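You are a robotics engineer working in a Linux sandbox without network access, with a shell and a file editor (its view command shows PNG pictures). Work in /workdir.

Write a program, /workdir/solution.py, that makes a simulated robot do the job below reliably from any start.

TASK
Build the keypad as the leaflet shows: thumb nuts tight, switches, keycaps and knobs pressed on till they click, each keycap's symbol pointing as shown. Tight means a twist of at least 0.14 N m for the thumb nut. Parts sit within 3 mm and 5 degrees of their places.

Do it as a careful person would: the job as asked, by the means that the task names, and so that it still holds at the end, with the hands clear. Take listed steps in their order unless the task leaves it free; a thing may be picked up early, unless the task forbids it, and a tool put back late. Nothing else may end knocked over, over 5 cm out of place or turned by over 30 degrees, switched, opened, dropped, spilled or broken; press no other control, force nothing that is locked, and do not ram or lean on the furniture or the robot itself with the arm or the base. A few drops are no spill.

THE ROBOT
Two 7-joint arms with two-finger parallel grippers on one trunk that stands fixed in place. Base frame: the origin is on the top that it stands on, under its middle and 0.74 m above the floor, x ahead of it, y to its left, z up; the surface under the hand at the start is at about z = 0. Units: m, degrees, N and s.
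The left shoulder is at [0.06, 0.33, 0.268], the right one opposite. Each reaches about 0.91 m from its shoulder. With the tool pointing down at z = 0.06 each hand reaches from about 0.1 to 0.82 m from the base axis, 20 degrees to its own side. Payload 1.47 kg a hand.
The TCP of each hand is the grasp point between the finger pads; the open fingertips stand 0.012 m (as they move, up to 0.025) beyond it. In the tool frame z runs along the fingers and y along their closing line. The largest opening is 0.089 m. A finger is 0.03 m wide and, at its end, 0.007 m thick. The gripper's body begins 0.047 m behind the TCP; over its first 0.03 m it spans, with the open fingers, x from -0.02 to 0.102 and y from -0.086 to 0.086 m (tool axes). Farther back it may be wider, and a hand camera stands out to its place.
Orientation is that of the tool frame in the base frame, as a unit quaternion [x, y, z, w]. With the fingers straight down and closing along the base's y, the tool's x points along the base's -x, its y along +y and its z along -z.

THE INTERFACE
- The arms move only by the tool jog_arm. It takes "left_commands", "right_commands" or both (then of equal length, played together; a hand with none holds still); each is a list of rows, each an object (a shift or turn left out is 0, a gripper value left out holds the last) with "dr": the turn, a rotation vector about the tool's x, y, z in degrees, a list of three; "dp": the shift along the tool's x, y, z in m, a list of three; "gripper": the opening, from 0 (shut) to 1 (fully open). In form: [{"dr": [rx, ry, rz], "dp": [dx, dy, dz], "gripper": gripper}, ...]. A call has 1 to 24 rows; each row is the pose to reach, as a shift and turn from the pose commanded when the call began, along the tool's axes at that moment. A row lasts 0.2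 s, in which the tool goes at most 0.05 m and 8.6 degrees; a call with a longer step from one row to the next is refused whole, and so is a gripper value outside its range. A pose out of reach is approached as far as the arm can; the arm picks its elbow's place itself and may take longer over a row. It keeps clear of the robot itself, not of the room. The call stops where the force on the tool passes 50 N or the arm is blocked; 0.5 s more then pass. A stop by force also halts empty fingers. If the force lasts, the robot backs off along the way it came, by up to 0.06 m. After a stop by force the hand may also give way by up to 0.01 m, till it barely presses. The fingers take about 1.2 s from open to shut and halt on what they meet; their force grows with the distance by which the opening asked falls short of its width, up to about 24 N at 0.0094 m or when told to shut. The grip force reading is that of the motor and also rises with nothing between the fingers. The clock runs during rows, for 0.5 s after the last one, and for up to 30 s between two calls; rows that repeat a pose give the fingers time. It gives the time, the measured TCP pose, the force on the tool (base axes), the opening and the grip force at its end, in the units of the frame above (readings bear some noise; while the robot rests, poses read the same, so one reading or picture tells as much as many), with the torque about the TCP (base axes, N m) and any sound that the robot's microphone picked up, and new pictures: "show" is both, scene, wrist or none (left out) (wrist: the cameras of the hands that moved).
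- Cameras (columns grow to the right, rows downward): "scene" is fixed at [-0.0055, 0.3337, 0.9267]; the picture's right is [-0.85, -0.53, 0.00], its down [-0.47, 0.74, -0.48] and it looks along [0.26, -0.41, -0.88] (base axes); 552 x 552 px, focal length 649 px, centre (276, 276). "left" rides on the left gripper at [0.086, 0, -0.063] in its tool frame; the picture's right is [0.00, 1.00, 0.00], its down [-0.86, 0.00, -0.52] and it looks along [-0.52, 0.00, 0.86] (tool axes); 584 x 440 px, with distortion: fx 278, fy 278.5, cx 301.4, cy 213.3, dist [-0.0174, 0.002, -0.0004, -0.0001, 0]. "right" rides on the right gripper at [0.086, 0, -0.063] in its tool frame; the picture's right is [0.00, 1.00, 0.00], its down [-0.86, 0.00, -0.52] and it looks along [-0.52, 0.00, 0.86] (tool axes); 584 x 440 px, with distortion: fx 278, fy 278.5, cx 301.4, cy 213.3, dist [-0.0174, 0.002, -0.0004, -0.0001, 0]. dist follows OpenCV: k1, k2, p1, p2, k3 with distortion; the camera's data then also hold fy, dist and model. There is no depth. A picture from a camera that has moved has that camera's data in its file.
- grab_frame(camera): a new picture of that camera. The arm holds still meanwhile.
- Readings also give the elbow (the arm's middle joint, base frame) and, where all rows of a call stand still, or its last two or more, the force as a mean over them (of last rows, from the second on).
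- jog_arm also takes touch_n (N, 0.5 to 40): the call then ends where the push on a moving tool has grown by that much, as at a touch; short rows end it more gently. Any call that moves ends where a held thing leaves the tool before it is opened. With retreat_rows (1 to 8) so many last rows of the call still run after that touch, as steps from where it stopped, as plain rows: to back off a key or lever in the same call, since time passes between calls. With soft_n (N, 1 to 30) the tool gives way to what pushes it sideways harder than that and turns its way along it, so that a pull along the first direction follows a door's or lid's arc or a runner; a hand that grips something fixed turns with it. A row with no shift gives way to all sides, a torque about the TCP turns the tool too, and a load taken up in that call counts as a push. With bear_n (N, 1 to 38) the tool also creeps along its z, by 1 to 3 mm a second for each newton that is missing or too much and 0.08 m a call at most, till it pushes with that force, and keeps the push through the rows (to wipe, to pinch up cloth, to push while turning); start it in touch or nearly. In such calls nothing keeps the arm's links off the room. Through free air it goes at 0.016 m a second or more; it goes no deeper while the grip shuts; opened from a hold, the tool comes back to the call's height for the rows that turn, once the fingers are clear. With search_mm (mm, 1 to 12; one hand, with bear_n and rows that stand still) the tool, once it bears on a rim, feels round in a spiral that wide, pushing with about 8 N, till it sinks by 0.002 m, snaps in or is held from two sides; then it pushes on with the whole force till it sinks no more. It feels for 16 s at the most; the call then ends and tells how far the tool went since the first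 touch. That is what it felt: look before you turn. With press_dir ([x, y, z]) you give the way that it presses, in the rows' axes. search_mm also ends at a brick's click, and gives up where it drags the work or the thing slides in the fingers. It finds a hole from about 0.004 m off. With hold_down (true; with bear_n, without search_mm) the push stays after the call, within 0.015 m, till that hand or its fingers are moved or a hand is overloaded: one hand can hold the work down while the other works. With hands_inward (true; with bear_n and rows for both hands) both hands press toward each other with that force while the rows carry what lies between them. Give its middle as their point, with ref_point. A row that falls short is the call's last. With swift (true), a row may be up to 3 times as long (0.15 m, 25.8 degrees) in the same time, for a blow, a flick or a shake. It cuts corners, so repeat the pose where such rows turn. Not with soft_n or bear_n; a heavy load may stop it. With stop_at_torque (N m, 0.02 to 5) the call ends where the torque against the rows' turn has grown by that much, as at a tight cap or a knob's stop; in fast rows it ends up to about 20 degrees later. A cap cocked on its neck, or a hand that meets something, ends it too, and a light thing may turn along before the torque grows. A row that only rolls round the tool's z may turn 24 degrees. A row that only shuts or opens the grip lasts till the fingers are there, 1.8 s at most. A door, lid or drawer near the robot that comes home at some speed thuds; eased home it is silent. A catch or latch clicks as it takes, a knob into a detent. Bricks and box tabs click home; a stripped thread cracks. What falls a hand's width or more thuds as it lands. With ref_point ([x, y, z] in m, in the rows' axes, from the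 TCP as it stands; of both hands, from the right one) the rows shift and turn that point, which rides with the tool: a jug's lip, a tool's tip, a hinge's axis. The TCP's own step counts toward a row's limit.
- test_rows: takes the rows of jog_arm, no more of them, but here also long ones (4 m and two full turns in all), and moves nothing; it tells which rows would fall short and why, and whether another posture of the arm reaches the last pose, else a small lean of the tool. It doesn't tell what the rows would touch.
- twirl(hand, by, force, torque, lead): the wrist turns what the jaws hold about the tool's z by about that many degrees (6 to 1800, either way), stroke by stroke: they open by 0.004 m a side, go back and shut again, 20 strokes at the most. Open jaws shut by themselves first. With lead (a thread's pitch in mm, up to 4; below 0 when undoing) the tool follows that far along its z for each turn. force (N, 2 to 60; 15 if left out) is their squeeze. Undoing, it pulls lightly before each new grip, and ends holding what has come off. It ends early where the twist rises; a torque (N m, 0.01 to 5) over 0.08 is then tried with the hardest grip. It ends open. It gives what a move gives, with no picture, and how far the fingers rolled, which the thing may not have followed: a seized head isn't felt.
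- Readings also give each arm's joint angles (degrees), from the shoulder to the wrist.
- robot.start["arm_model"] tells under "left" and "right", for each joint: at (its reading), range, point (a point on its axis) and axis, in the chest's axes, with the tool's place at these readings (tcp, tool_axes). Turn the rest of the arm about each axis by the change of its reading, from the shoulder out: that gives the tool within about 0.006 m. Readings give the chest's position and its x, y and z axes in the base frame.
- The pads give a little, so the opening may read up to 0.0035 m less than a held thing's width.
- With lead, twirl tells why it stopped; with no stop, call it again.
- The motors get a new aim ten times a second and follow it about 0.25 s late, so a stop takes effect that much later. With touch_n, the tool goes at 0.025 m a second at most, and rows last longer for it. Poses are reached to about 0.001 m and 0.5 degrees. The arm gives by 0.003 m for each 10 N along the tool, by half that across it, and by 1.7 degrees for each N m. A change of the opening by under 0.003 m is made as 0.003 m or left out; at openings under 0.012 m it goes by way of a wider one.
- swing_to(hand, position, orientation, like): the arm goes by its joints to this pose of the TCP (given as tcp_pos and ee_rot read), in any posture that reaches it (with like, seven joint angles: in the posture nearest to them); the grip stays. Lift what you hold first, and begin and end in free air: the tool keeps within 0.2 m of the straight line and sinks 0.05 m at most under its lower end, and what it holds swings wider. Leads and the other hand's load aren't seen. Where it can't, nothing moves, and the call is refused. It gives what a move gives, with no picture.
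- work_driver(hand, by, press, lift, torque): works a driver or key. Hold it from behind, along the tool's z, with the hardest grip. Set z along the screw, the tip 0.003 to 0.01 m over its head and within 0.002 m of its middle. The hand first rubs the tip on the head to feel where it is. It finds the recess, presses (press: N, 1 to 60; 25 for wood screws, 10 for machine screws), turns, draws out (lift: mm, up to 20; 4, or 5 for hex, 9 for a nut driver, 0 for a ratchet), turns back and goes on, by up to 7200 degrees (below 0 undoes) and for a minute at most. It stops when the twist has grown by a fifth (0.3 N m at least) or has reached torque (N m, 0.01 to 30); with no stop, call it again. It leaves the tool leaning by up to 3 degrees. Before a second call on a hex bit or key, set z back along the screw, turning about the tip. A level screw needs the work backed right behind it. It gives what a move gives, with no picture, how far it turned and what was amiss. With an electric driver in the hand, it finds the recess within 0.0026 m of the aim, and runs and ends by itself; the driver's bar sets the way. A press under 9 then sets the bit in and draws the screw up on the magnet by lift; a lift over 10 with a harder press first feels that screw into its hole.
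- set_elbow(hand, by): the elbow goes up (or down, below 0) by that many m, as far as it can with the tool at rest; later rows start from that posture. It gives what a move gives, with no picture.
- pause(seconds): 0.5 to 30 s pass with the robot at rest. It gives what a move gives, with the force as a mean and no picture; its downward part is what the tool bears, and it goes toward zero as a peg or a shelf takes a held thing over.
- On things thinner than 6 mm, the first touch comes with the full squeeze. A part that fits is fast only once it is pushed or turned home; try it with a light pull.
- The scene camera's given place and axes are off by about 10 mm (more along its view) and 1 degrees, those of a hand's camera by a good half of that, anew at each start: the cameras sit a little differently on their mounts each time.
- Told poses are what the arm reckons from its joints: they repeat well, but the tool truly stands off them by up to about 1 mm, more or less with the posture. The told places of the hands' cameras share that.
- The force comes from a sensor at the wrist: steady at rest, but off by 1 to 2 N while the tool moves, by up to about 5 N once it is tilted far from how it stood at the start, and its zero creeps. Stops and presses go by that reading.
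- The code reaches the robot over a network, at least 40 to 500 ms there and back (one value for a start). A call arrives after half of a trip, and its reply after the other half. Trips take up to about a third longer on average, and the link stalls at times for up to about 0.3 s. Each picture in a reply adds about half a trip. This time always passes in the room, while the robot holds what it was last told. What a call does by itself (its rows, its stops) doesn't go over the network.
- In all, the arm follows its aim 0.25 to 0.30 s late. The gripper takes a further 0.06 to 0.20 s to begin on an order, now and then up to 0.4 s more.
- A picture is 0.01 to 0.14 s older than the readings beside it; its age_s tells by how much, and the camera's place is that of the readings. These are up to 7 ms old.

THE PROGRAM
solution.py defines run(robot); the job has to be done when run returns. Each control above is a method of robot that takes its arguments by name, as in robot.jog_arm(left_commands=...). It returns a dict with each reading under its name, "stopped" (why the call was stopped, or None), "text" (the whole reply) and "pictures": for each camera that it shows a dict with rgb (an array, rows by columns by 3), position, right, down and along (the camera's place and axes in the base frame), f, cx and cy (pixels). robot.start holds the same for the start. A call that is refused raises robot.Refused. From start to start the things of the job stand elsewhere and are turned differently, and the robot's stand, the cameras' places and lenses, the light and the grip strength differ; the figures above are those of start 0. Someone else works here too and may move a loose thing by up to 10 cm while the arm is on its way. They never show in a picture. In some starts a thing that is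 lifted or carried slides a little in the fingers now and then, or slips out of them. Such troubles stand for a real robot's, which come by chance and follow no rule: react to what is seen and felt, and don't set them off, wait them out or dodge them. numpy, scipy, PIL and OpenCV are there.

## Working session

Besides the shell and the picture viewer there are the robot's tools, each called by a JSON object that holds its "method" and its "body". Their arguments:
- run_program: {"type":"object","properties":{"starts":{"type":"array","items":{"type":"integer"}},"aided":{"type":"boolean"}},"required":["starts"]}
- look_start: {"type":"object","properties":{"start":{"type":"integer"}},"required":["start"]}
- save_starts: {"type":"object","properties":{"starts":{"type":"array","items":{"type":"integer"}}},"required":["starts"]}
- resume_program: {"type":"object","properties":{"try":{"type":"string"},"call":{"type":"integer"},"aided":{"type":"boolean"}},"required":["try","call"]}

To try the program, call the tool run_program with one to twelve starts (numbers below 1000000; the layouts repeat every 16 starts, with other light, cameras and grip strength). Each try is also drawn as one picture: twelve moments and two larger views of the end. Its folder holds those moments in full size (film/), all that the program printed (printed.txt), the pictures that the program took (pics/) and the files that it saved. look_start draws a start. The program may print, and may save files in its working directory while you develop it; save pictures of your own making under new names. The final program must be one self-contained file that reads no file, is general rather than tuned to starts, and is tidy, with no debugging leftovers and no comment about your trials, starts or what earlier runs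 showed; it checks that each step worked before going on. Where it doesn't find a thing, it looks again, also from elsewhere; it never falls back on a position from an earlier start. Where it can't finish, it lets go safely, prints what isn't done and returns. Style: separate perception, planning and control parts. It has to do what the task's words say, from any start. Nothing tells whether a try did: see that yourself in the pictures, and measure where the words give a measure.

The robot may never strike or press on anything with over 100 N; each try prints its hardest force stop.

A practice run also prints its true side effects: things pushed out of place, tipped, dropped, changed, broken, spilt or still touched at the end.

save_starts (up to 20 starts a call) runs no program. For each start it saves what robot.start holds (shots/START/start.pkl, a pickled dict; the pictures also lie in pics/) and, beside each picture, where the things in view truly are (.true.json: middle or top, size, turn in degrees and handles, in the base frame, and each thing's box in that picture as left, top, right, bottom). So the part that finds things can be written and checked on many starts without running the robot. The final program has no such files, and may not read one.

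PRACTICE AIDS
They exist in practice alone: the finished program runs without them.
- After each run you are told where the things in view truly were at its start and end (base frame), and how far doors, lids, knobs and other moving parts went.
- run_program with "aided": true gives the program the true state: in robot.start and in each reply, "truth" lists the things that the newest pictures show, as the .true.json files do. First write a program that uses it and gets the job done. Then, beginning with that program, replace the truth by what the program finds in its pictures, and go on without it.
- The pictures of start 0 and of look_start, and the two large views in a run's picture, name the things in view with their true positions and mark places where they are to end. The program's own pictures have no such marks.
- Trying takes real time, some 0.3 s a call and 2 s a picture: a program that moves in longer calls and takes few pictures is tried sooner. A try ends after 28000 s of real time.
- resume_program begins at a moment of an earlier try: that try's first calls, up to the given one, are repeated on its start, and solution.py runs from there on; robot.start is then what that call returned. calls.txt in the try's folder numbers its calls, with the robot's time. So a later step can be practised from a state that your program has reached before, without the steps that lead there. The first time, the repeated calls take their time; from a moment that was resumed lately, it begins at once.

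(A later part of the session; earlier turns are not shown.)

{"method": "run_program", "body": {"starts": [0,4,5,6,8,11,14,15], "aided": true}}

```text
start 0: the program ran to its end; ended at 1588 s after 903 calls; force stops 0; side effects: none; picture: runs/033_start0/film.png
truly, at the start (base frame, m): keypad case middle [0.28, -0.07, 0.017], turned -84.0 degrees; brass weight middle [0.102, 0.217, 0.005], turned -28.0 degrees; circuit board middle [0.421, -0.162, 0.027], turned 80.0 degrees; switch plate middle [0.44, -0.163, 0.016], turned -89.0 degrees; thumb nut middle [0.362, -0.013, 0.007], turned 139.0 degrees; thumb nut middle [0.197, -0.23, 0.007], turned 1.0 degrees; key switch middle [0.369, 0.048, 0.008], turned -96.0 degrees; key switch middle [0.151, -0.056, 0.008], turned 3.0 degrees; key switch middle [0.375, 0.257, 0.008], turned -97.0 degrees; key switch middle [0.196, -0.059, 0.008], turned -4.0 degrees; key switch middle [0.207, 0.239, 0.008], turned -131.0 degrees; key switch middle [0.232, 0.101, 0.008], turned 145.0 degrees; red keycap middle [0.374, -0.082, 0.006], turned 68.0 degrees; green keycap middle [0.104, -0.261, 0.006], turned 126.0 degrees; yellow keycap middle [0.286, -0.21, 0.006], turned 85.0 degrees; white keycap middle [0.369, -0.3, 0.006], turned 14.0 degrees
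truly, at the end (base frame, m): keypad case middle [0.282, -0.07, 0.017], turned -85.0 degrees; circuit board middle [0.282, -0.07, 0.029], turned -85.0 degrees; switch plate middle [0.282, -0.07, 0.025], turned -86.0 degrees; thumb nut middle [0.275, 0.013, 0.033], turned 47.0 degrees; thumb nut middle [0.289, -0.154, 0.033], turned -25.0 degrees; key switch middle [0.26, -0.019, 0.029], turned -85.0 degrees; key switch middle [0.298, -0.044, 0.029], turned -85.0 degrees; key switch middle [0.262, -0.047, 0.029], turned -176.0 degrees; key switch middle [0.3, -0.072, 0.029], turned 5.0 degrees; key switch middle [0.264, -0.075, 0.029], turned -176.0 degrees; key switch middle [0.296, -0.016, 0.029], turned 94.0 degrees; red keycap middle [0.296, -0.016, 0.039], turned -83.0 degrees; green keycap middle [0.104, -0.261, 0.006], turned 126.0 degrees; yellow keycap middle [0.286, -0.21, 0.006], turned 85.0 degrees; white keycap middle [0.369, -0.3, 0.006], turned 14.0 degrees; blue keycap middle [0.282, -0.336, 0.006], turned -161.0 degrees
Trying again, as no plate is in sight.
Trying again, as no grasp for the green keycap is in reach.
Trying again, as the arm was stopped on a short move.
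Trying again, as the arm was stopped on a short move.
Trying again, as the arm was stopped on a short move.
Not done: a green keycap, a yellow keycap, a white keycap, a blue keycap, a purple keycap, a knob, a knob

start 4: the program ran to its end; ended at 1524 s after 890 calls; force stops 0; side effects: none; picture: runs/033_start4/film.png
truly, at the start (base frame, m): keypad case middle [0.276, 0.072, 0.017], turned -99.0 degrees; brass weight middle [0.292, 0.356, 0.005], turned 164.0 degrees; circuit board middle [0.331, 0.259, 0.017], turned -14.0 degrees; switch plate middle [0.443, -0.039, 0.016], turned -94.0 degrees; thumb nut middle [0.234, -0.143, 0.007], turned 38.0 degrees; thumb nut middle [0.089, -0.126, 0.007], turned 27.0 degrees; key switch middle [0.135, 0.228, 0.008], turned -10.0 degrees; key switch middle [0.366, 0.046, 0.008], turned 75.0 degrees; key switch middle [0.124, 0.181, 0.008], turned -103.0 degrees; key switch middle [0.079, 0.148, 0.008], turned -80.0 degrees; key switch middle [0.12, 0.116, 0.008], turned 92.0 degrees; key switch middle [0.376, 0.146, 0.008], turned 106.0 degrees; red keycap middle [0.229, -0.059, 0.006], turned 44.0 degrees; green keycap middle [0.153, -0.135, 0.006], turned 175.0 degrees; yellow keycap middle [0.286, -0.082, 0.006], turned -21.0 degrees; white keycap middle [0.179, -0.214, 0.006], turned -68.0 degrees
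truly, at the end (base frame, m): keypad case middle [0.275, 0.072, 0.017], turned -98.0 degrees; circuit board middle [0.275, 0.072, 0.029], turned -98.0 degrees; switch plate middle [0.275, 0.072, 0.025], turned -97.0 degrees; thumb nut middle [0.286, 0.155, 0.033], turned 7.0 degrees; thumb nut middle [0.264, -0.011, 0.033], turned 27.0 degrees; key switch middle [0.257, 0.07, 0.029], turned -8.0 degrees; key switch middle [0.3, 0.121, 0.029], turned 83.0 degrees; key switch middle [0.26, 0.098, 0.029], turned -98.0 degrees; key switch middle [0.264, 0.126, 0.029], turned -97.0 degrees; key switch middle [0.292, 0.065, 0.029], turned 83.0 degrees; key switch middle [0.296, 0.093, 0.029], turned 83.0 degrees; red keycap middle [0.3, 0.121, 0.039], turned -97.0 degrees; green keycap middle [0.296, 0.093, 0.039], turned -97.0 degrees; yellow keycap middle [0.292, 0.065, 0.039], turned -97.0 degrees; white keycap middle [0.264, 0.126, 0.039], turned -97.0 degrees; blue keycap middle [0.26, 0.098, 0.039], turned -97.0 degrees
Trying again, as the arm was stopped on its way.
Trying again, as the thumb nut slipped out of the fingers.
The keypad is built.

start 5: the program ran to its end; ended at 2093 s after 1135 calls; force stops 0; side effects: none; picture: runs/033_start5/film.png
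truly, at the start (base frame, m): keypad case middle [0.14, 0.106, 0.017], turned 63.0 degrees; brass weight middle [0.265, 0.214, 0.005], turned -115.0 degrees; circuit board middle [0.426, 0.238, 0.02], turned 120.0 degrees; switch plate middle [0.436, -0.105, 0.016], turned -90.0 degrees; thumb nut middle [0.362, -0.095, 0.007], turned 59.0 degrees; thumb nut middle [0.243, 0.031, 0.007], turned -14.0 degrees; key switch middle [0.155, 0.327, 0.008], turned -94.0 degrees; key switch middle [0.36, 0.0, 0.008], turned 89.0 degrees; key switch middle [0.127, -0.047, 0.008], turned 89.0 degrees; key switch middle [0.338, -0.204, 0.008], turned -65.0 degrees; key switch middle [0.28, 0.338, 0.008], turned 5.0 degrees; key switch middle [0.292, 0.041, 0.008], turned -13.0 degrees; red keycap middle [0.449, -0.254, 0.006], turned 115.0 degrees; green keycap middle [0.275, -0.16, 0.006], turned -128.0 degrees; yellow keycap middle [0.432, -0.322, 0.006], turned 28.0 degrees; white keycap middle [0.231, -0.116, 0.006], turned 84.0 degrees
truly, at the end (base frame, m): keypad case middle [0.216, 0.114, 0.017], turned -2.0 degrees; circuit board middle [0.216, 0.114, 0.029], turned -2.0 degrees; switch plate middle [0.216, 0.115, 0.025], turned -2.0 degrees; thumb nut middle [0.299, 0.111, 0.033], turned 22.0 degrees; thumb nut middle [0.132, 0.117, 0.033], turned -92.0 degrees; key switch middle [0.155, 0.327, 0.008], turned -94.0 degrees; key switch middle [0.164, 0.134, 0.029], turned 88.0 degrees; key switch middle [0.23, 0.074, 0.008], turned 81.0 degrees; key switch middle [0.22, 0.132, 0.029], turned -2.0 degrees; key switch middle [0.163, 0.098, 0.029], turned -2.0 degrees; key switch middle [0.192, 0.133, 0.029], turned -2.0 degrees; red keycap middle [0.449, -0.254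, 0.006], turned 115.0 degrees; dial knob middle [0.264, -0.015, 0.008], turned 14.0 degrees; teal block middle [0.362, -0.514, 0.043], turned -90.0 degrees; teal block middle [0.362, -0.447, 0.043], turned -90.0 degrees; orange block middle [0.296, -0.514, 0.03], turned -90.0 degrees
Trying again, as the weight doesn't find its way in.
Trying again, as the weight slipped out of the fingers.
Trying again, as the weight isn't where it was.
Trying again, as the keypad isn't where it was.
Trying again, as the arm was stopped on its way.
Trying again, as the switch slipped out of the fingers.
Trying again, as something is in the way of the fingers at the switch.
Trying again, as the arm was stopped on a short move.
Trying again, as the arm was stopped on a short move.
Trying again, as something is in the way of the fingers at the switch.
Not done: a switch, a switch, a red keycap, a green keycap, a yellow keycap, a white keycap, a blue keycap, a purple keycap, a knob, a knob

start 6: the program ran to its end; ended at 1432 s after 960 calls; force stops 0; side effects: pad switch5 is still touched; picture: runs/033_start6/film.png
truly, at the start (base frame, m): keypad case middle [0.283, 0.049, 0.017], turned -91.0 degrees; brass weight middle [0.152, 0.232, 0.005], turned -37.0 degrees; circuit board middle [0.483, 0.017, 0.019], turned 92.0 degrees; switch plate middle [0.432, -0.034, 0.016], turned -88.0 degrees; thumb nut middle [0.307, -0.135, 0.007], turned 171.0 degrees; thumb nut middle [0.36, -0.192, 0.007], turned -100.0 degrees; key switch middle [0.361, 0.3, 0.008], turned 11.0 degrees; key switch middle [0.278, 0.214, 0.008], turned -175.0 degrees; key switch middle [0.36, 0.202, 0.008], turned 40.0 degrees; key switch middle [0.23, 0.332, 0.008], turned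 18.0 degrees; key switch middle [0.182, 0.17, 0.008], turned 137.0 degrees; key switch middle [0.161, 0.311, 0.008], turned -129.0 degrees; red keycap middle [0.129, -0.12, 0.006], turned -110.0 degrees; green keycap middle [0.122, 0.061, 0.006], turned 85.0 degrees; yellow keycap middle [0.216, -0.012, 0.006], turned -79.0 degrees; white keycap middle [0.148, -0.035, 0.006], turned -110.0 degrees
truly, at the end (base frame, m): keypad case middle [0.283, 0.05, 0.017], turned -91.0 degrees; circuit board middle [0.283, 0.05, 0.029], turned -91.0 degrees; switch plate middle [0.283, 0.05, 0.025], turned -91.0 degrees; thumb nut middle [0.284, 0.134, 0.033], turned 154.0 degrees; thumb nut middle [0.282, -0.034, 0.033], turned -94.0 degrees; key switch middle [0.301, 0.046, 0.029], turned -1.0 degrees; key switch middle [0.302, 0.102, 0.029], turned 180.0 degrees; key switch middle [0.301, 0.074, 0.029], turned -1.0 degrees; key switch middle [0.265, 0.075, 0.029], turned 0.0 degrees; key switch middle [0.266, 0.103, 0.029], turned 90.0 degrees; key switch middle [0.154, 0.311, 0.015], turned -89.0 degrees; red keycap middle [0.129, -0.12, 0.006], turned -110.0 degrees; green keycap middle [0.122, 0.061, 0.006], turned 85.0 degrees; yellow keycap middle [0.216, -0.012, 0.006], turned -79.0 degrees; white keycap middle [0.148, -0.035, 0.006], turned -110.0 degrees; blue keycap middle [0.209, 0.064, 0.006], turned 3.0 degrees
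Trying again, as something is in the way of the fingers at the board.
Trying again, as the arm was stopped on its way.
Trying again, as the arm was stopped on a short move.
Trying again, as the switch isn't in its place.
Trying again, as the arm was stopped on a short move.
Trying again, as a place is out of the arm's reach.
The hands aren't clear, as a place is out of the arm's reach.
Not done: a switch, a red keycap, a green keycap, a yellow keycap, a white keycap, a blue keycap, a purple keycap, a knob, a knob

start 8: the program ran to its end; ended at 2296 s after 1216 calls; force stops 0; side effects: none; picture: runs/033_start8/film.png
truly, at the start (base frame, m): keypad case middle [0.252, -0.016, 0.017], turned -96.0 degrees; brass weight middle [0.203, 0.194, 0.005], turned -82.0 degrees; circuit board middle [0.435, -0.078, 0.027], turned -90.0 degrees; switch plate middle [0.435, -0.154, 0.016], turned -90.0 degrees; thumb nut middle [0.426, -0.285, 0.007], turned 24.0 degrees; thumb nut middle [0.363, -0.265, 0.007], turned -94.0 degrees; key switch middle [0.27, -0.167, 0.008], turned 120.0 degrees; key switch middle [0.4, 0.197, 0.008], turned -76.0 degrees; key switch middle [0.361, 0.211, 0.008], turned -135.0 degrees; key switch middle [0.183, -0.096, 0.008], turned 25.0 degrees; key switch middle [0.251, 0.304, 0.008], turned -80.0 degrees; key switch middle [0.145, -0.07, 0.008], turned 79.0 degrees; red keycap middle [0.324, -0.183, 0.006], turned -104.0 degrees; green keycap middle [0.275, -0.316, 0.006], turned -119.0 degrees; yellow keycap middle [0.256, -0.228, 0.006], turned -159.0 degrees; white keycap middle [0.113, -0.236, 0.006], turned 153.0 degrees
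truly, at the end (base frame, m): keypad case middle [0.251, -0.018, 0.017], turned -95.0 degrees; circuit board middle [0.251, -0.017, 0.029], turned -95.0 degrees; switch plate middle [0.25, -0.018, 0.025], turned -95.0 degrees; thumb nut middle [0.244, -0.102, 0.033], turned 151.0 degrees; thumb nut middle [0.258, 0.066, 0.033], turned 143.0 degrees; key switch middle [0.232, -0.02, 0.029], turned -95.0 degrees; red keycap middle [0.273, 0.032, 0.039], turned -95.0 degrees; green keycap middle [0.27, 0.005, 0.039], turned -95.0 degrees; yellow keycap middle [0.268, -0.023, 0.039], turned -97.0 degrees; white keycap middle [0.237, 0.036, 0.039], turned -95.0 degrees; blue keycap middle [0.234, 0.008, 0.039], turned -95.0 degrees; purple keycap middle [0.232, -0.02, 0.039], turned -95.0 degrees; dial knob middle [0.263, -0.063, 0.036], turned 147.0 degrees; dial knob middle [0.231, -0.06, 0.036], turned -50.0 degrees; teal block middle [0.362, -0.497, 0.043], turned -90.0 degrees; orange block middle [0.296, -0.497, 0.03], turned -90.0 degrees
Trying again, as the weight doesn't find its way in.
Trying again, as no plate is in sight.
Trying again, as the switch doesn't find its way in.
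Trying again, as the switch isn't in its place.
Trying again, as the switch isn't in its place.
Trying again, as the arm was stopped on its way.
The keypad is built.

start 11: the program ran to its end; ended at 1436 s after 945 calls; force stops 0; side effects: pad key green is still touched; picture: runs/033_start11/film.png
truly, at the start (base frame, m): keypad case middle [0.315, -0.074, 0.017], turned -89.0 degrees; brass weight middle [0.379, 0.177, 0.005], turned -90.0 degrees; circuit board middle [0.385, 0.201, 0.019], turned -7.0 degrees; switch plate middle [0.435, -0.155, 0.016], turned -90.0 degrees; thumb nut middle [0.427, -0.294, 0.007], turned 57.0 degrees; thumb nut middle [0.23, -0.213, 0.007], turned 17.0 degrees; key switch middle [0.368, 0.089, 0.008], turned -14.0 degrees; key switch middle [0.249, 0.247, 0.008], turned 84.0 degrees; key switch middle [0.212, 0.224, 0.008], turned 177.0 degrees; key switch middle [0.321, -0.199, 0.008], turned 107.0 degrees; key switch middle [0.104, -0.02, 0.008], turned -54.0 degrees; key switch middle [0.31, 0.099, 0.008], turned 5.0 degrees; red keycap middle [0.36, -0.299, 0.006], turned 38.0 degrees; green keycap middle [0.163, -0.314, 0.006], turned 155.0 degrees; yellow keycap middle [0.495, -0.061, 0.006], turned 101.0 degrees; white keycap middle [0.088, -0.231, 0.006], turned 147.0 degrees
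truly, at the end (base frame, m): keypad case middle [0.313, -0.074, 0.017], turned -90.0 degrees; circuit board middle [0.313, -0.074, 0.029], turned -90.0 degrees; switch plate middle [0.313, -0.073, 0.025], turned -90.0 degrees; thumb nut middle [0.313, 0.01, 0.033], turned 39.0 degrees; thumb nut middle [0.313, -0.158, 0.033], turned 15.0 degrees; key switch middle [0.295, -0.021, 0.029], turned -90.0 degrees; key switch middle [0.295, -0.049, 0.029], turned 0.0 degrees; key switch middle [0.295, -0.077, 0.029], turned 180.0 degrees; key switch middle [0.331, -0.049, 0.029], turned 90.0 degrees; key switch middle [0.331, -0.021, 0.029], turned -90.0 degrees; key switch middle [0.331, -0.077, 0.029], turned 0.0 degrees; red keycap middle [0.331, -0.021, 0.039], turned -90.0 degrees; green keycap middle [0.161, -0.317, 0.015], turned 132.0 degrees; yellow keycap middle [0.495, -0.061, 0.006], turned 101.0 degrees; white keycap middle [0.088, -0.231, 0.006], turned 147.0 degrees; blue keycap middle [0.181, -0.194, 0.006], turned -111.0 degrees
Trying again, as the arm was stopped on its way.
Trying again, as the arm was stopped on a short move.
Trying again, as something is in the way of the fingers at the green keycap.
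Trying again, as the arm was stopped on a short move.
Trying again, as a place is out of the arm's reach.
The hands aren't clear, as a place is out of the arm's reach.
Not done: a green keycap, a yellow keycap, a white keycap, a blue keycap, a purple keycap, a knob, a knob

start 14: the program ran to its end; ended at 1025 s after 717 calls; force stops 0; side effects: pad key green is still touched; picture: runs/033_start14/film.png
truly, at the start (base frame, m): keypad case middle [0.245, -0.037, 0.017], turned -91.0 degrees; brass weight middle [0.003, 0.092, 0.005], turned -146.0 degrees; circuit board middle [0.356, 0.092, 0.014], turned -11.0 degrees; switch plate middle [0.38, -0.116, 0.016], turned -101.0 degrees; thumb nut middle [0.262, 0.175, 0.007], turned 117.0 degrees; thumb nut middle [0.17, -0.066, 0.007], turned -151.0 degrees; key switch middle [0.171, 0.011, 0.008], turned -163.0 degrees; key switch middle [0.129, -0.061, 0.008], turned 132.0 degrees; key switch middle [0.15, 0.083, 0.008], turned -82.0 degrees; key switch middle [0.301, 0.342, 0.008], turned 132.0 degrees; key switch middle [0.105, 0.106, 0.008], turned 64.0 degrees; key switch middle [0.218, 0.139, 0.008], turned -79.0 degrees; red keycap middle [0.174, -0.185, 0.006], turned -10.0 degrees; green keycap middle [0.158, -0.287, 0.006], turned -174.0 degrees; yellow keycap middle [0.073, -0.049, 0.006], turned -126.0 degrees; white keycap middle [0.316, -0.127, 0.006], turned -165.0 degrees
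truly, at the end (base frame, m): keypad case middle [0.243, -0.037, 0.017], turned -91.0 degrees; circuit board middle [0.243, -0.036, 0.029], turned -91.0 degrees; switch plate middle [0.243, -0.036, 0.025], turned -91.0 degrees; thumb nut middle [0.245, 0.047, 0.033], turned -89.0 degrees; thumb nut middle [0.241, -0.121, 0.033], turned 154.0 degrees; key switch middle [0.262, 0.016, 0.029], turned 179.0 degrees; key switch middle [0.262, -0.012, 0.029], turned 89.0 degrees; key switch middle [0.261, -0.04, 0.029], turned -91.0 degrees; key switch middle [0.225, -0.04, 0.029], turned 89.0 degrees; key switch middle [0.226, -0.012, 0.029], turned 89.0 degrees; key switch middle [0.226, 0.016, 0.029], turned -91.0 degrees; red keycap middle [0.262, 0.016, 0.039], turned -91.0 degrees; green keycap middle [0.158, -0.288, 0.022], turned -174.0 degrees; yellow keycap middle [0.073, -0.049, 0.006], turned -126.0 degrees; white keycap middle [0.316, -0.127, 0.006], turned -165.0 degrees; blue keycap middle [0.101, -0.115, 0.006], turned -160.0 degrees
Trying again, as the arm was stopped on a short move.
Trying again, as a place is out of the arm's reach.
Trying again, as a place is out of the arm's reach.
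Trying again, as a place is out of the arm's reach.
The hands aren't clear, as a place is out of the arm's reach.
Not done: a green keycap, a yellow keycap, a white keycap, a blue keycap, a purple keycap, a knob, a knob

start 15: the program ran to its end; ended at 1326 s after 847 calls; force stops 0; side effects: none; picture: runs/033_start15/film.png
truly, at the start (base frame, m): keypad case middle [0.295, 0.06, 0.017], turned -90.0 degrees; brass weight middle [0.295, 0.214, 0.005], turned -88.0 degrees; circuit board middle [0.415, -0.165, 0.018], turned -47.0 degrees; switch plate middle [0.452, -0.036, 0.016], turned -92.0 degrees; thumb nut middle [0.247, -0.123, 0.007], turned -59.0 degrees; thumb nut middle [0.374, 0.12, 0.007], turned -174.0 degrees; key switch middle [0.431, 0.375, 0.008], turned -113.0 degrees; key switch middle [0.377, 0.034, 0.008], turned 178.0 degrees; key switch middle [0.203, 0.109, 0.008], turned 21.0 degrees; key switch middle [0.201, 0.318, 0.008], turned 11.0 degrees; key switch middle [0.146, 0.264, 0.008], turned -77.0 degrees; red keycap middle [0.238, 0.164, 0.006], turned 11.0 degrees; green keycap middle [0.266, -0.233, 0.006], turned 103.0 degrees; yellow keycap middle [0.302, -0.179, 0.006], turned 48.0 degrees; white keycap middle [0.162, -0.16, 0.006], turned -88.0 degrees; blue keycap middle [0.373, -0.227, 0.006], turned 165.0 degrees
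truly, at the end (base frame, m): keypad case middle [0.293, 0.063, 0.017], turned -91.0 degrees; circuit board middle [0.293, 0.063, 0.029], turned -91.0 degrees; switch plate middle [0.293, 0.063, 0.025], turned -91.0 degrees; thumb nut middle [0.294, 0.147, 0.033], turned 127.0 degrees; key switch middle [0.311, 0.086, 0.029], turned 179.0 degrees; key switch middle [0.312, 0.114, 0.029], turned 179.0 degrees; key switch middle [0.311, 0.058, 0.029], turned -1.0 degrees; key switch middle [0.276, 0.115, 0.029], turned -91.0 degrees; key switch middle [0.275, 0.087, 0.029], turned -1.0 degrees; key switch middle [0.275, 0.059, 0.029], turned -91.0 degrees; red keycap middle [0.312, 0.114, 0.039], turned -91.0 degrees; green keycap middle [0.311, 0.086, 0.039], turned -91.0 degrees; yellow keycap middle [0.311, 0.058, 0.039], turned -91.0 degrees; white keycap middle [0.276, 0.115, 0.039], turned -91.0 degrees; teal block middle [0.362, -0.464, 0.043], turned -90.0 degrees; orange block middle [0.296, -0.464, 0.03], turned -90.0 degrees
Trying again, as the arm was stopped on a short move.
Trying again, as the arm was stopped on its way.
The keypad is built.
```

```bash
cd /workdir && ls && wc -l src/*.py && cat src/g_job.py
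```

```text
__pycache__
exp
pics
runs
shots
solution.py
src
start0
v
   194 src/a_geometry.py
   239 src/b_models.py
   263 src/c_views.py
   330 src/d_detection.py
   268 src/d_room.py
   347 src/e_planning.py
   197 src/f_control.py
   478 src/g_job.py
  2316 total


# ==========================================================================
# The job
# ==========================================================================

# Poses of the left hand as x, y, z and heading; those of the right hand mirror them.
SURVEY = ((0.30, 0.33, 0.22, 100), (0.36, 0.25, 0.22, 30), (0.36, 0.03, 0.22, 0),
          (0.24, 0.14, 0.22, 100), (0.22, 0.22, 0.24, 180), (0.13, 0.11, 0.24, 190),
          (0.33, 0.06, 0.22, 200), (0.33, 0.08, 0.22, 265))
PARKING = (0.3, 0.5, 0.3, 120)
ATTEMPTS = 10
GRIP_PUSH, TIP_PUSH = 22, 34
NUT_TORQUE = 0.2


def mirrored(hand, x, y, z, yaw):
    side = 1 if hand == "left" else -1
    return tool_pose((x, side * y, z), side * yaw)


class Job:
    def __init__(self, robot):
        self.arms = {hand: Arm(robot, hand) for hand in HANDS}
        self.room = Room()
        self.surveys, self.stale = 0, True
        self.busy_hand = None

    # ---- Getting about and taking stock

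    def straighten(self, arm):
        """Takes an empty hand high into the open air, and sets its arm's posture right."""
        place = open_air(arm.hand, arm.aim, 0.22)
        if not arm.follow(arm.route(arm.aim, place, Obstacles(self.room)) or []) or arm.aim[2, 3] < 0.2:
            arm.rise(max(0.22 - arm.aim[2, 3], 0))
        arm.swing(place)

    def park(self, arm):
        place = mirrored(arm.hand, *PARKING)
        if gap(arm.aim, place) > 0.01:
            obstacles = Obstacles(self.room)
            if not arm.route(arm.aim, place, obstacles):
                self.straighten(arm)
            arm.fly([place], obstacles)

    def use(self, hand):
        """The arm of that hand, in a good posture and with the other one out of its way."""
        arm, self.busy_hand = self.arms[hand], hand
        self.park(self.arms[HANDS[hand == "left"]])
        if arm.twisted:
            self.straighten(arm)
        return arm

    def survey(self, site=None):
        """Looks the table over with both hands, each time from slightly other places."""
        turns, rise = (0, 12, -12)[self.surveys % 3], (0, 0.02)[self.surveys // 3 % 2]
        obstacles, views = Obstacles(self.room), {hand: [] for hand in HANDS}
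        for hand in sorted(HANDS, key=lambda hand: hand != self.busy_hand):
            arm = self.use(hand)
            for x, y, z, yaw in SURVEY:
                way = arm.route(arm.aim, mirrored(hand, x, y, z + rise, yaw + turns), obstacles)
                if way and arm.follow(way):
                    if arm.opening < FULL_OPENING - 0.002:
                        arm.grip(FULL_OPENING)
                    views[hand].append(arm.look())
        if not self.surveys:
            calibrate(views)
        self.surveys += 1
        self.room.read(views["left"] + views["right"], site)
        self.find_strays(views["left"] + views["right"])
        self.stale = False

    def find_strays(self, views):
        """Has a closer look at the small parts that may have fallen, and for those missing."""
        room = self.room
        for part in [part for part in room.loose if part.doubtful]:
            room.loose.remove(part)
            self.examine(part)
        if PLATE_SITE in room.fitted:
            for kind in filter(room.missing, SMALL):
                for part in room.suspects(kind, views):
                    if room.has_room_for(part):
                        self.examine(part)
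        room.map_clutter(views)

    def examine(self, part):
        """Looks at a small part from three sides; if it is really there, it joins the loose ones."""
        room, views, place = self.room, [], part.middle
        obstacles = Obstacles(room)
        plans = {hand: viewpoints(hand, place, obstacles) for hand in HANDS}
        hand = min(HANDS, key=lambda hand: plans[hand][0] + (hand != self.busy_hand))
        arm, stops = self.use(hand), plans[hand][1]
        for stop in stops[::1 if wrist_angle(hand, arm.aim) < 180 else -1]:
            way = arm.route(arm.aim, stop, obstacles)
            if way and arm.follow(way):
                views.append(arm.look())
        if views and part.look_round(views, room.blockers_near(part)) and room.has_room_for(part):
            room.loose.append(part)
        else:
            room.mirages.append((part.kind, place))

    def persist(self, step, site=None):
        """Runs a step till it works; after each setback, frees the hands and takes stock."""
        for _ in range(ATTEMPTS):
            try:
                if self.stale:
                    self.free_hands()
                    self.survey(site)
                step(site)
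                return True
            except Setback as setback:
                print(f"Trying again, as {setback}.")
                self.stale = True
        return False

    def free_hands(self):
        for arm in self.arms.values():
            if arm.aim[2, 3] < 0.09:
                arm.rise(0.04)
            if arm.load:
                self.set_down(arm)

    # ---- Taking parts and setting them down

    def choose(self, parts, site):
        """The best of the parts and the best grasp for it that an arm can really reach."""
        options = [(grasp, part) for part in parts for grasp in grasps(
            part, site, self.room, Obstacles(self.room, part), self.busy_hand)[:40]]
        obstacles = Obstacles(self.room)
        for grasp, part in sorted(options, key=lambda option: option[0].cost)[:40]:
            arm, above = self.use(grasp.hand), shift(z=HOVER) @ grasp.tool
            way = routes(arm.hand, arm.aim, above, arm.outline, obstacles)[0] + [grasp.tool, above]
            if grasp.purpose == "fit":
                goal = self.goal(site, grasp.spin, invert(grasp.tool) @ part.pose, site.z)
                way += routes(arm.hand, above, shift(z=HOVER) @ goal, arm.outline, obstacles)[0] + [goal]
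            if arm.reaches(way):
                return part, grasp
        raise Setback(f"no grasp for the {parts[0].name} is in reach")

    def take(self, part, grasp):
        """Picks a part up; tells False, with the hand still empty, if it lies another way round."""
        arm, room, views = self.arms[grasp.hand], self.room, []
        obstacles, blockers, tool = Obstacles(room), room.blockers_near(part), grasp.tool
        part.doubtful = True
        room.failed_grasps.append(tool)
        arm.fly(lookouts(grasp, part, obstacles), obstacles)
        arm.grip(grasp.opening)
        for height in (0.02, None):
            before = part.middle
            views.append(arm.look())
            if not part.look_closer(views, blockers):
                room.mirages.append((part.kind, before))
                raise Setback(f"the {part.name} isn't where it was")
            if np.linalg.norm(rotation_vector(invert(before) @ part.middle)) > 25:
                room.failed_grasps.pop()
                return False
            tool = carried_along(tool, before, part.middle)
            if height:
                arm.move(shift(z=arm.aim[2, 3] - tool[2, 3]) @ tool)
                arm.move(shift(z=height) @ tool)
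        if arm.creep([shift(z=0.017) @ tool, tool], 4):
            if arm.pose[2, 3] - tool[2, 3] > 3 * MM:
                raise Setback(f"something is in the way of the fingers at the {part.name}")
            arm.rise(0.7 * MM)
        arm.grip(0)
        if not 0.6 * grasp.width < arm.opening < grasp.width + 3 * MM:
            arm.release(0.012)
            raise Setback(f"the fingers didn't close on the {part.name}")
        held = invert(tool) @ part.pose
        held[:3, 3] += (invert(arm.pose) @ tool)[:3, 3] * (1, 0, 1)
        quality, seen = see_in_hand(part, held, arm.look(), resting=True)
        if quality < 0.3 and grasp.purpose == "fit":
            arm.release(0.012)
            raise Setback(f"the {part.name} doesn't sit right in the fingers")
        arm.load = Load(part, round(arm.opening, 3), seen if part.kind in WIDE else held, seen)
        room.take_away(part)
        room.failed_grasps.pop()
        arm.rise()
        return True

    def set_down(self, arm, flip=False):
        load, room = arm.load, self.room
        places = resting_places(load, arm.hand, arm.aim, room, flip)
        obstacles = Obstacles(room, load.part)
        while places:
            above = arm.fly([shift(z=0.03) @ place for place in places[:8]], obstacles)
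            goal = shift(z=-0.03) @ above
            arm.move(shift(z=0.02) @ goal)
            arm.creep([shift(z=-4 * MM) @ goal], 2)
            if arm.pose[2, 3] - goal[2, 3] < 6 * MM:
                break
            arm.rise(0.03)
            places = [place for place in places if gap(place, goal) > 0.04]
        pose = arm.pose @ load.held
        if flip or not load.part.toppled:
            middle = pose @ load.part.shape.middle
            pose = flat_pose(*middle[:2, 3], 0, heading(arm.pose) if flip else yaw_of(pose))
        load.part.pose = pose
        arm.release(0.012)
        arm.rise()
        if flip:
            self.examine(load.part)
        elif load.part is not room.case:
            room.loose.append(load.part)

    def move_aside(self, part):
        for cover in self.room.lying_on(part):
            self.move_aside(cover)
        part, grasp = self.choose([part], None)
        if self.take(part, grasp):
            self.set_down(self.arms[grasp.hand], grasp.purpose == "flip")

    def fetch(self, site):
        """Gets a part for a site into a hand, in a grip that can fit it: (arm, spin)."""
        room = self.room
        for _ in range(6):
            parts = [part for part in room.loose if part.kind == site.kind]
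            if not parts:
                raised = [part for part in room.loose if part.kind in ("board", "plate")
                          and part.corners[:, 2].max() > part.shape.size[2] + 4 * MM]
                if raised and (self.surveys > 1 or site.kind in LARGE):
                    self.move_aside(min(raised, key=lambda part: part.kind == "plate"))
                raise Setback(f"no {site.name} is in sight")
            free = [part for part in parts if not room.lying_on(part)]
            if not free:
                self.move_aside(room.lying_on(parts[0])[0])
                self.survey(site)
                continue
            part, grasp = self.choose(free, site)
            if self.take(part, grasp):
                if grasp.purpose == "fit":
                    return self.arms[grasp.hand], grasp.spin
                self.set_down(self.arms[grasp.hand], grasp.purpose == "flip")
        raise Setback(f"the {site.name} can't be held in a way to fit it")

    # ---- Working at the keypad

    def goal(self, site, spin, held, z):
        """The tool pose that holds a part over its site, with its foot at a height in mm."""
        return (self.room.case.pose @ shift(site.x * MM, site.y * MM, z * MM) @ turn("z", spin)
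                @ invert(held))

    def height(self, arm):
        """How many millimetres the foot of an arm's load is above that of the case."""
        return ((arm.pose @ arm.load.held)[2, 3] - self.room.case.pose[2, 3]) / MM

    def sight(self, arm):
        """Checks how the load sits in the fingers; gives the view, for what lies behind it."""
        load, view = arm.load, arm.look()
        quality, seen = see_in_hand(load.part, load.seen, view, resting=False)
        slide = invert(load.seen) @ seen
        distance, angle = np.linalg.norm(slide[:3, 3]), np.linalg.norm(rotation_vector(slide))
        if quality < 0.3:
            raise Setback(f"the {load.part.name} has shifted in the fingers")
        if load.part.kind in WIDE or distance > 0.7 * MM or angle > 2.5:
            load.held, load.seen = load.held @ slide, seen
        view.hide_behind(load.part.shape, arm.pose @ load.held)
        return view

    def hover(self, arm, site, spin):
        """Brings the load over its site, with a fresh look at both on the way.

        A wide load hides the keypad, so the camera looks past it from either side.
        """
        def goal(z, aside=0.0):
            return shift(*aside * self.room.case.pose[:3, 1]) @ self.goal(site, spin, arm.load.held, z)

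        obstacles = Obstacles(self.room)
        if site.kind in WIDE:
            sides = sorted((goal(site.rim + 15, aside) for aside in (0.045, -0.045)),
                           key=lambda side: gap(side, arm.aim))
            safe = [side for side in sides if obstacles.risk(transform(side, arm.outline)) < 3]
            first = arm.fly(safe + [goal(site.rim + 15)], obstacles)
            views = [self.sight(arm)]
            if len(safe) == 2 and first is safe[0] and arm.reaches(straight_path(first, safe[1])):
                arm.move(safe[1])
                views.append(self.sight(arm))
            arm.move(goal(site.rim + 15))
        else:
            arm.fly([goal(52)], obstacles)
            arm.move(goal(site.rim + 8))
            views = [self.sight(arm)]
        if not self.room.track_keypad(views):
            raise Setback("the keypad isn't where it was")

    def lower(self, arm, site, spin):
        """Lets the load down till it bears in its site; on a rim, it feels round for the way in."""
        self.hover(arm, site, spin)
        heights = {}
        for spot in feeling(site.kind, heights):
            x, y, yaw = arm.trim + spot
            above, below = (self.goal(site, spin, arm.load.held, z) @ flat_pose(x * MM, y * MM, 0, yaw)
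                            for z in (site.rim + 2.5, site.z - 2))
            arm.creep([above, below], 2 if site is WEIGHT_SITE else 3)
            if self.height(arm) > site.rim + 2.5:
                raise Setback(f"something lies in the way of the {site.name}")
            if self.height(arm) > site.entered and site.kind in WIDE + ("nut",):
                arm.creep([below], 7)
            heights[spot] = self.height(arm)
            if heights[spot] <= site.entered:
                arm.trim += 0.7 * np.array(spot) * (site.kind in SMALL)
                return
            arm.rise((site.rim + 3 - heights[spot]) * MM)
        arm.trim[:] = 0
        raise Setback(f"the {site.name} doesn't find its way in")

    def over(self, site, z):
        """Takes an empty hand over a site, with its fingertips at z (mm); gives its arm."""
        def cost(option):
            hand, tool = option
            return (fitting_cost(hand, tool, 0.022, self.room, obstacles)
                    + (hand != self.busy_hand)
                    + abs(wrist_angle(hand, tool) - wrist_angle(hand, self.arms[hand].aim)) / 300)

        obstacles = Obstacles(self.room)
        options = [(hand, self.room.case.pose @ tool_pose(
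            (site.x * MM, site.y * MM, z * MM + tip_reach(0.02)), yaw))
            for hand in HANDS for yaw in range(0, 360, 90)]
        for hand, tool in sorted(options, key=cost):
            arm = self.use(hand)
            way = arm.route(arm.aim, tool, obstacles)
            if way and arm.follow(way):
                return arm
        raise Setback(f"the place of the {site.name} is out of reach")

    def check(self, arm, site):
        """Looks at a site from where the hand is: the part there, with its offset from the seat."""
        view, room = arm.look(), self.room
        cover = [] if site in room.fitted else Part(site.kind, room.case.pose @ site.seat).blockers
        if site.kind in SMALL and not room.track_keypad([view], blockers=cover):
            raise Setback("the keypad isn't where it was")
        part = room.inspect(site, [view])
        if part is None:
            raise Setback(f"the {site.name} isn't in its place")
        if site not in room.fitted:
            room.on_site = part
        return invert(room.case.pose @ site.seat) @ part.pose

    def feel_top(self, arm, lowest):
        """Shuts the empty fingers and lets them down; gives the height (mm) at which they touch."""
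        def tips():
            return (arm.pose[2, 3] - tip_reach(0) - self.room.case.pose[2, 3]) / MM

        arm.grip(0)
        arm.creep([shift(z=(lowest - tips()) * MM) @ arm.aim], 3)
        return tips()

    def lies_flat(self, arm, site):
        """Whether a large part is home; the weight looks too much like its pocket, and is felt."""
        if site is not WEIGHT_SITE:
            offset = self.check(arm, site)
            return np.linalg.norm(offset[:3, 3]) < 2.5 * MM and tilt_of(offset) < 2
        arm = self.over(site, 38)
        top = self.feel_top(arm, CASE_TOP - 5)
        arm.rise()
        return abs(top - CASE_TOP) < 2.4

    def clear_keypad(self):
        if self.room.case is None:
            raise Setback("the case isn't in sight")
        for part in self.room.lying_on(self.room.case):
            self.move_aside(part)

    # ---- The steps of the leaflet

    def place_case(self, _):
        self.clear_keypad()
        if not workable(self.room.case.pose, self.room):
            self.move_aside(self.room.case)
            self.survey()

    def lay_in(self, site):
        room = self.room
        if room.on_site is None:
            self.clear_keypad()
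            arm, spin = self.fetch(site)
            self.lower(arm, site, spin)
            arm.release(0.012)
            arm.rise()
        else:
            arm = self.over(site, 80)
        if not self.lies_flat(arm, site):
            self.survey(site)
            if room.on_site:
                part, room.on_site = room.on_site, None
                room.loose.append(part)
                self.move_aside(part)
            raise Setback(f"the {site.name} didn't lie flat in its place")
        room.take_in(site)

    def screw(self, site, leave=0.0):
        """Turns a nut down till so many millimetres are left; with none, till it is tight."""
        tight = False
        for _ in range(8):
            arm = self.over(site, 55)
            arm.grip(0.032)
            rest = self.check(arm, site)[2, 3] / MM
            if rest < leave + 0.6 if leave else tight and rest < 1.5:
                return
            tips = (site.z + rest + SMALL_HOLDS["nut"][0]) * MM + tip_reach(0.022)
            tool = self.room.case.pose @ tool_pose(
                (site.x * MM, site.y * MM, tips), heading(invert(self.room.case.pose) @ arm.pose))
            arm.move(shift(z=0.016) @ tool)
            if arm.creep([shift(z=0.013) @ tool, tool], 4):
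                raise Setback("something is in the way of the fingers at the thumb nut")
            turns = (rest - leave if leave else rest + 1.5) / NUT_PITCH
            tight = arm.twirl(np.clip(360 * turns, 180, 1000), NUT_TORQUE)
            arm.rise(0.025)
        raise Setback("a thumb nut doesn't run down")

    def start_nut(self, site):
        """The first nut stays well short of the plate, which it would lever off the other stud."""
        if self.room.on_site is None:
            self.clear_keypad()
            arm, spin = self.fetch(site)
            self.lower(arm, site, spin)
            arm.twirl(1000, NUT_TORQUE)
            arm.rise(0.025)
        self.screw(site, 2.0 if site == NUT_SITES[0] else 1.0)
        self.room.take_in(site)

    def tighten_nuts(self, _):
        for site in NUT_SITES + NUT_SITES[:1]:
            self.screw(site)

    def click_on(self, site):
        """Presses a part home in the grip; if it doesn't click, then with the fingertips."""
        clicked = False
        if self.room.on_site is None:
            self.clear_keypad()
            arm, spin = self.fetch(site)
            self.lower(arm, site, spin)
            clicked = arm.reports("snap") or arm.press(GRIP_PUSH)
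            arm.release(0.007)
            arm.rise(0.03)
            self.check(arm, site)
        if not clicked:
            arm = self.over(site, 60)
            self.feel_top(arm, site.z)
            clicked = arm.reports("snap") or arm.press(TIP_PUSH)
            arm.rise(0.02)
            arm.grip(0.03)
            if self.check(arm, site)[2, 3] > 0.6 * MM and not clicked:
                raise Setback(f"the {site.name} didn't click")
        self.room.take_in(site)

    def steps(self):
        yield "the case", self.place_case, None
        for site in (WEIGHT_SITE, BOARD_SITE, PLATE_SITE):
            yield f"the {site.name}", self.lay_in, site
        yield "a look at what the large parts hid", self.survey, None
        for site in NUT_SITES:
            yield "a thumb nut", self.start_nut, site
        yield "tightening the thumb nuts", self.tighten_nuts, None
        for site in CLICK_SITES:
            yield f"a {site.name}", self.click_on, site

    def build(self):
        """Goes through the steps; gives the names of those that aren't done."""
        steps = list(self.steps())
        while steps and self.persist(*steps[0][1:]):
            steps.pop(0)
        return [name for name, _, _ in steps]

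    def withdraw(self):
        self.free_hands()
        for arm in self.arms.values():
            self.park(arm)


def run(robot):
    job = Job(robot)
    undone = job.build()
    try:
        job.withdraw()
    except Setback as setback:
        print(f"The hands aren't clear, as {setback}.")
    print("Not done: " + ", ".join(undone) if undone else "The keypad is built.")
```

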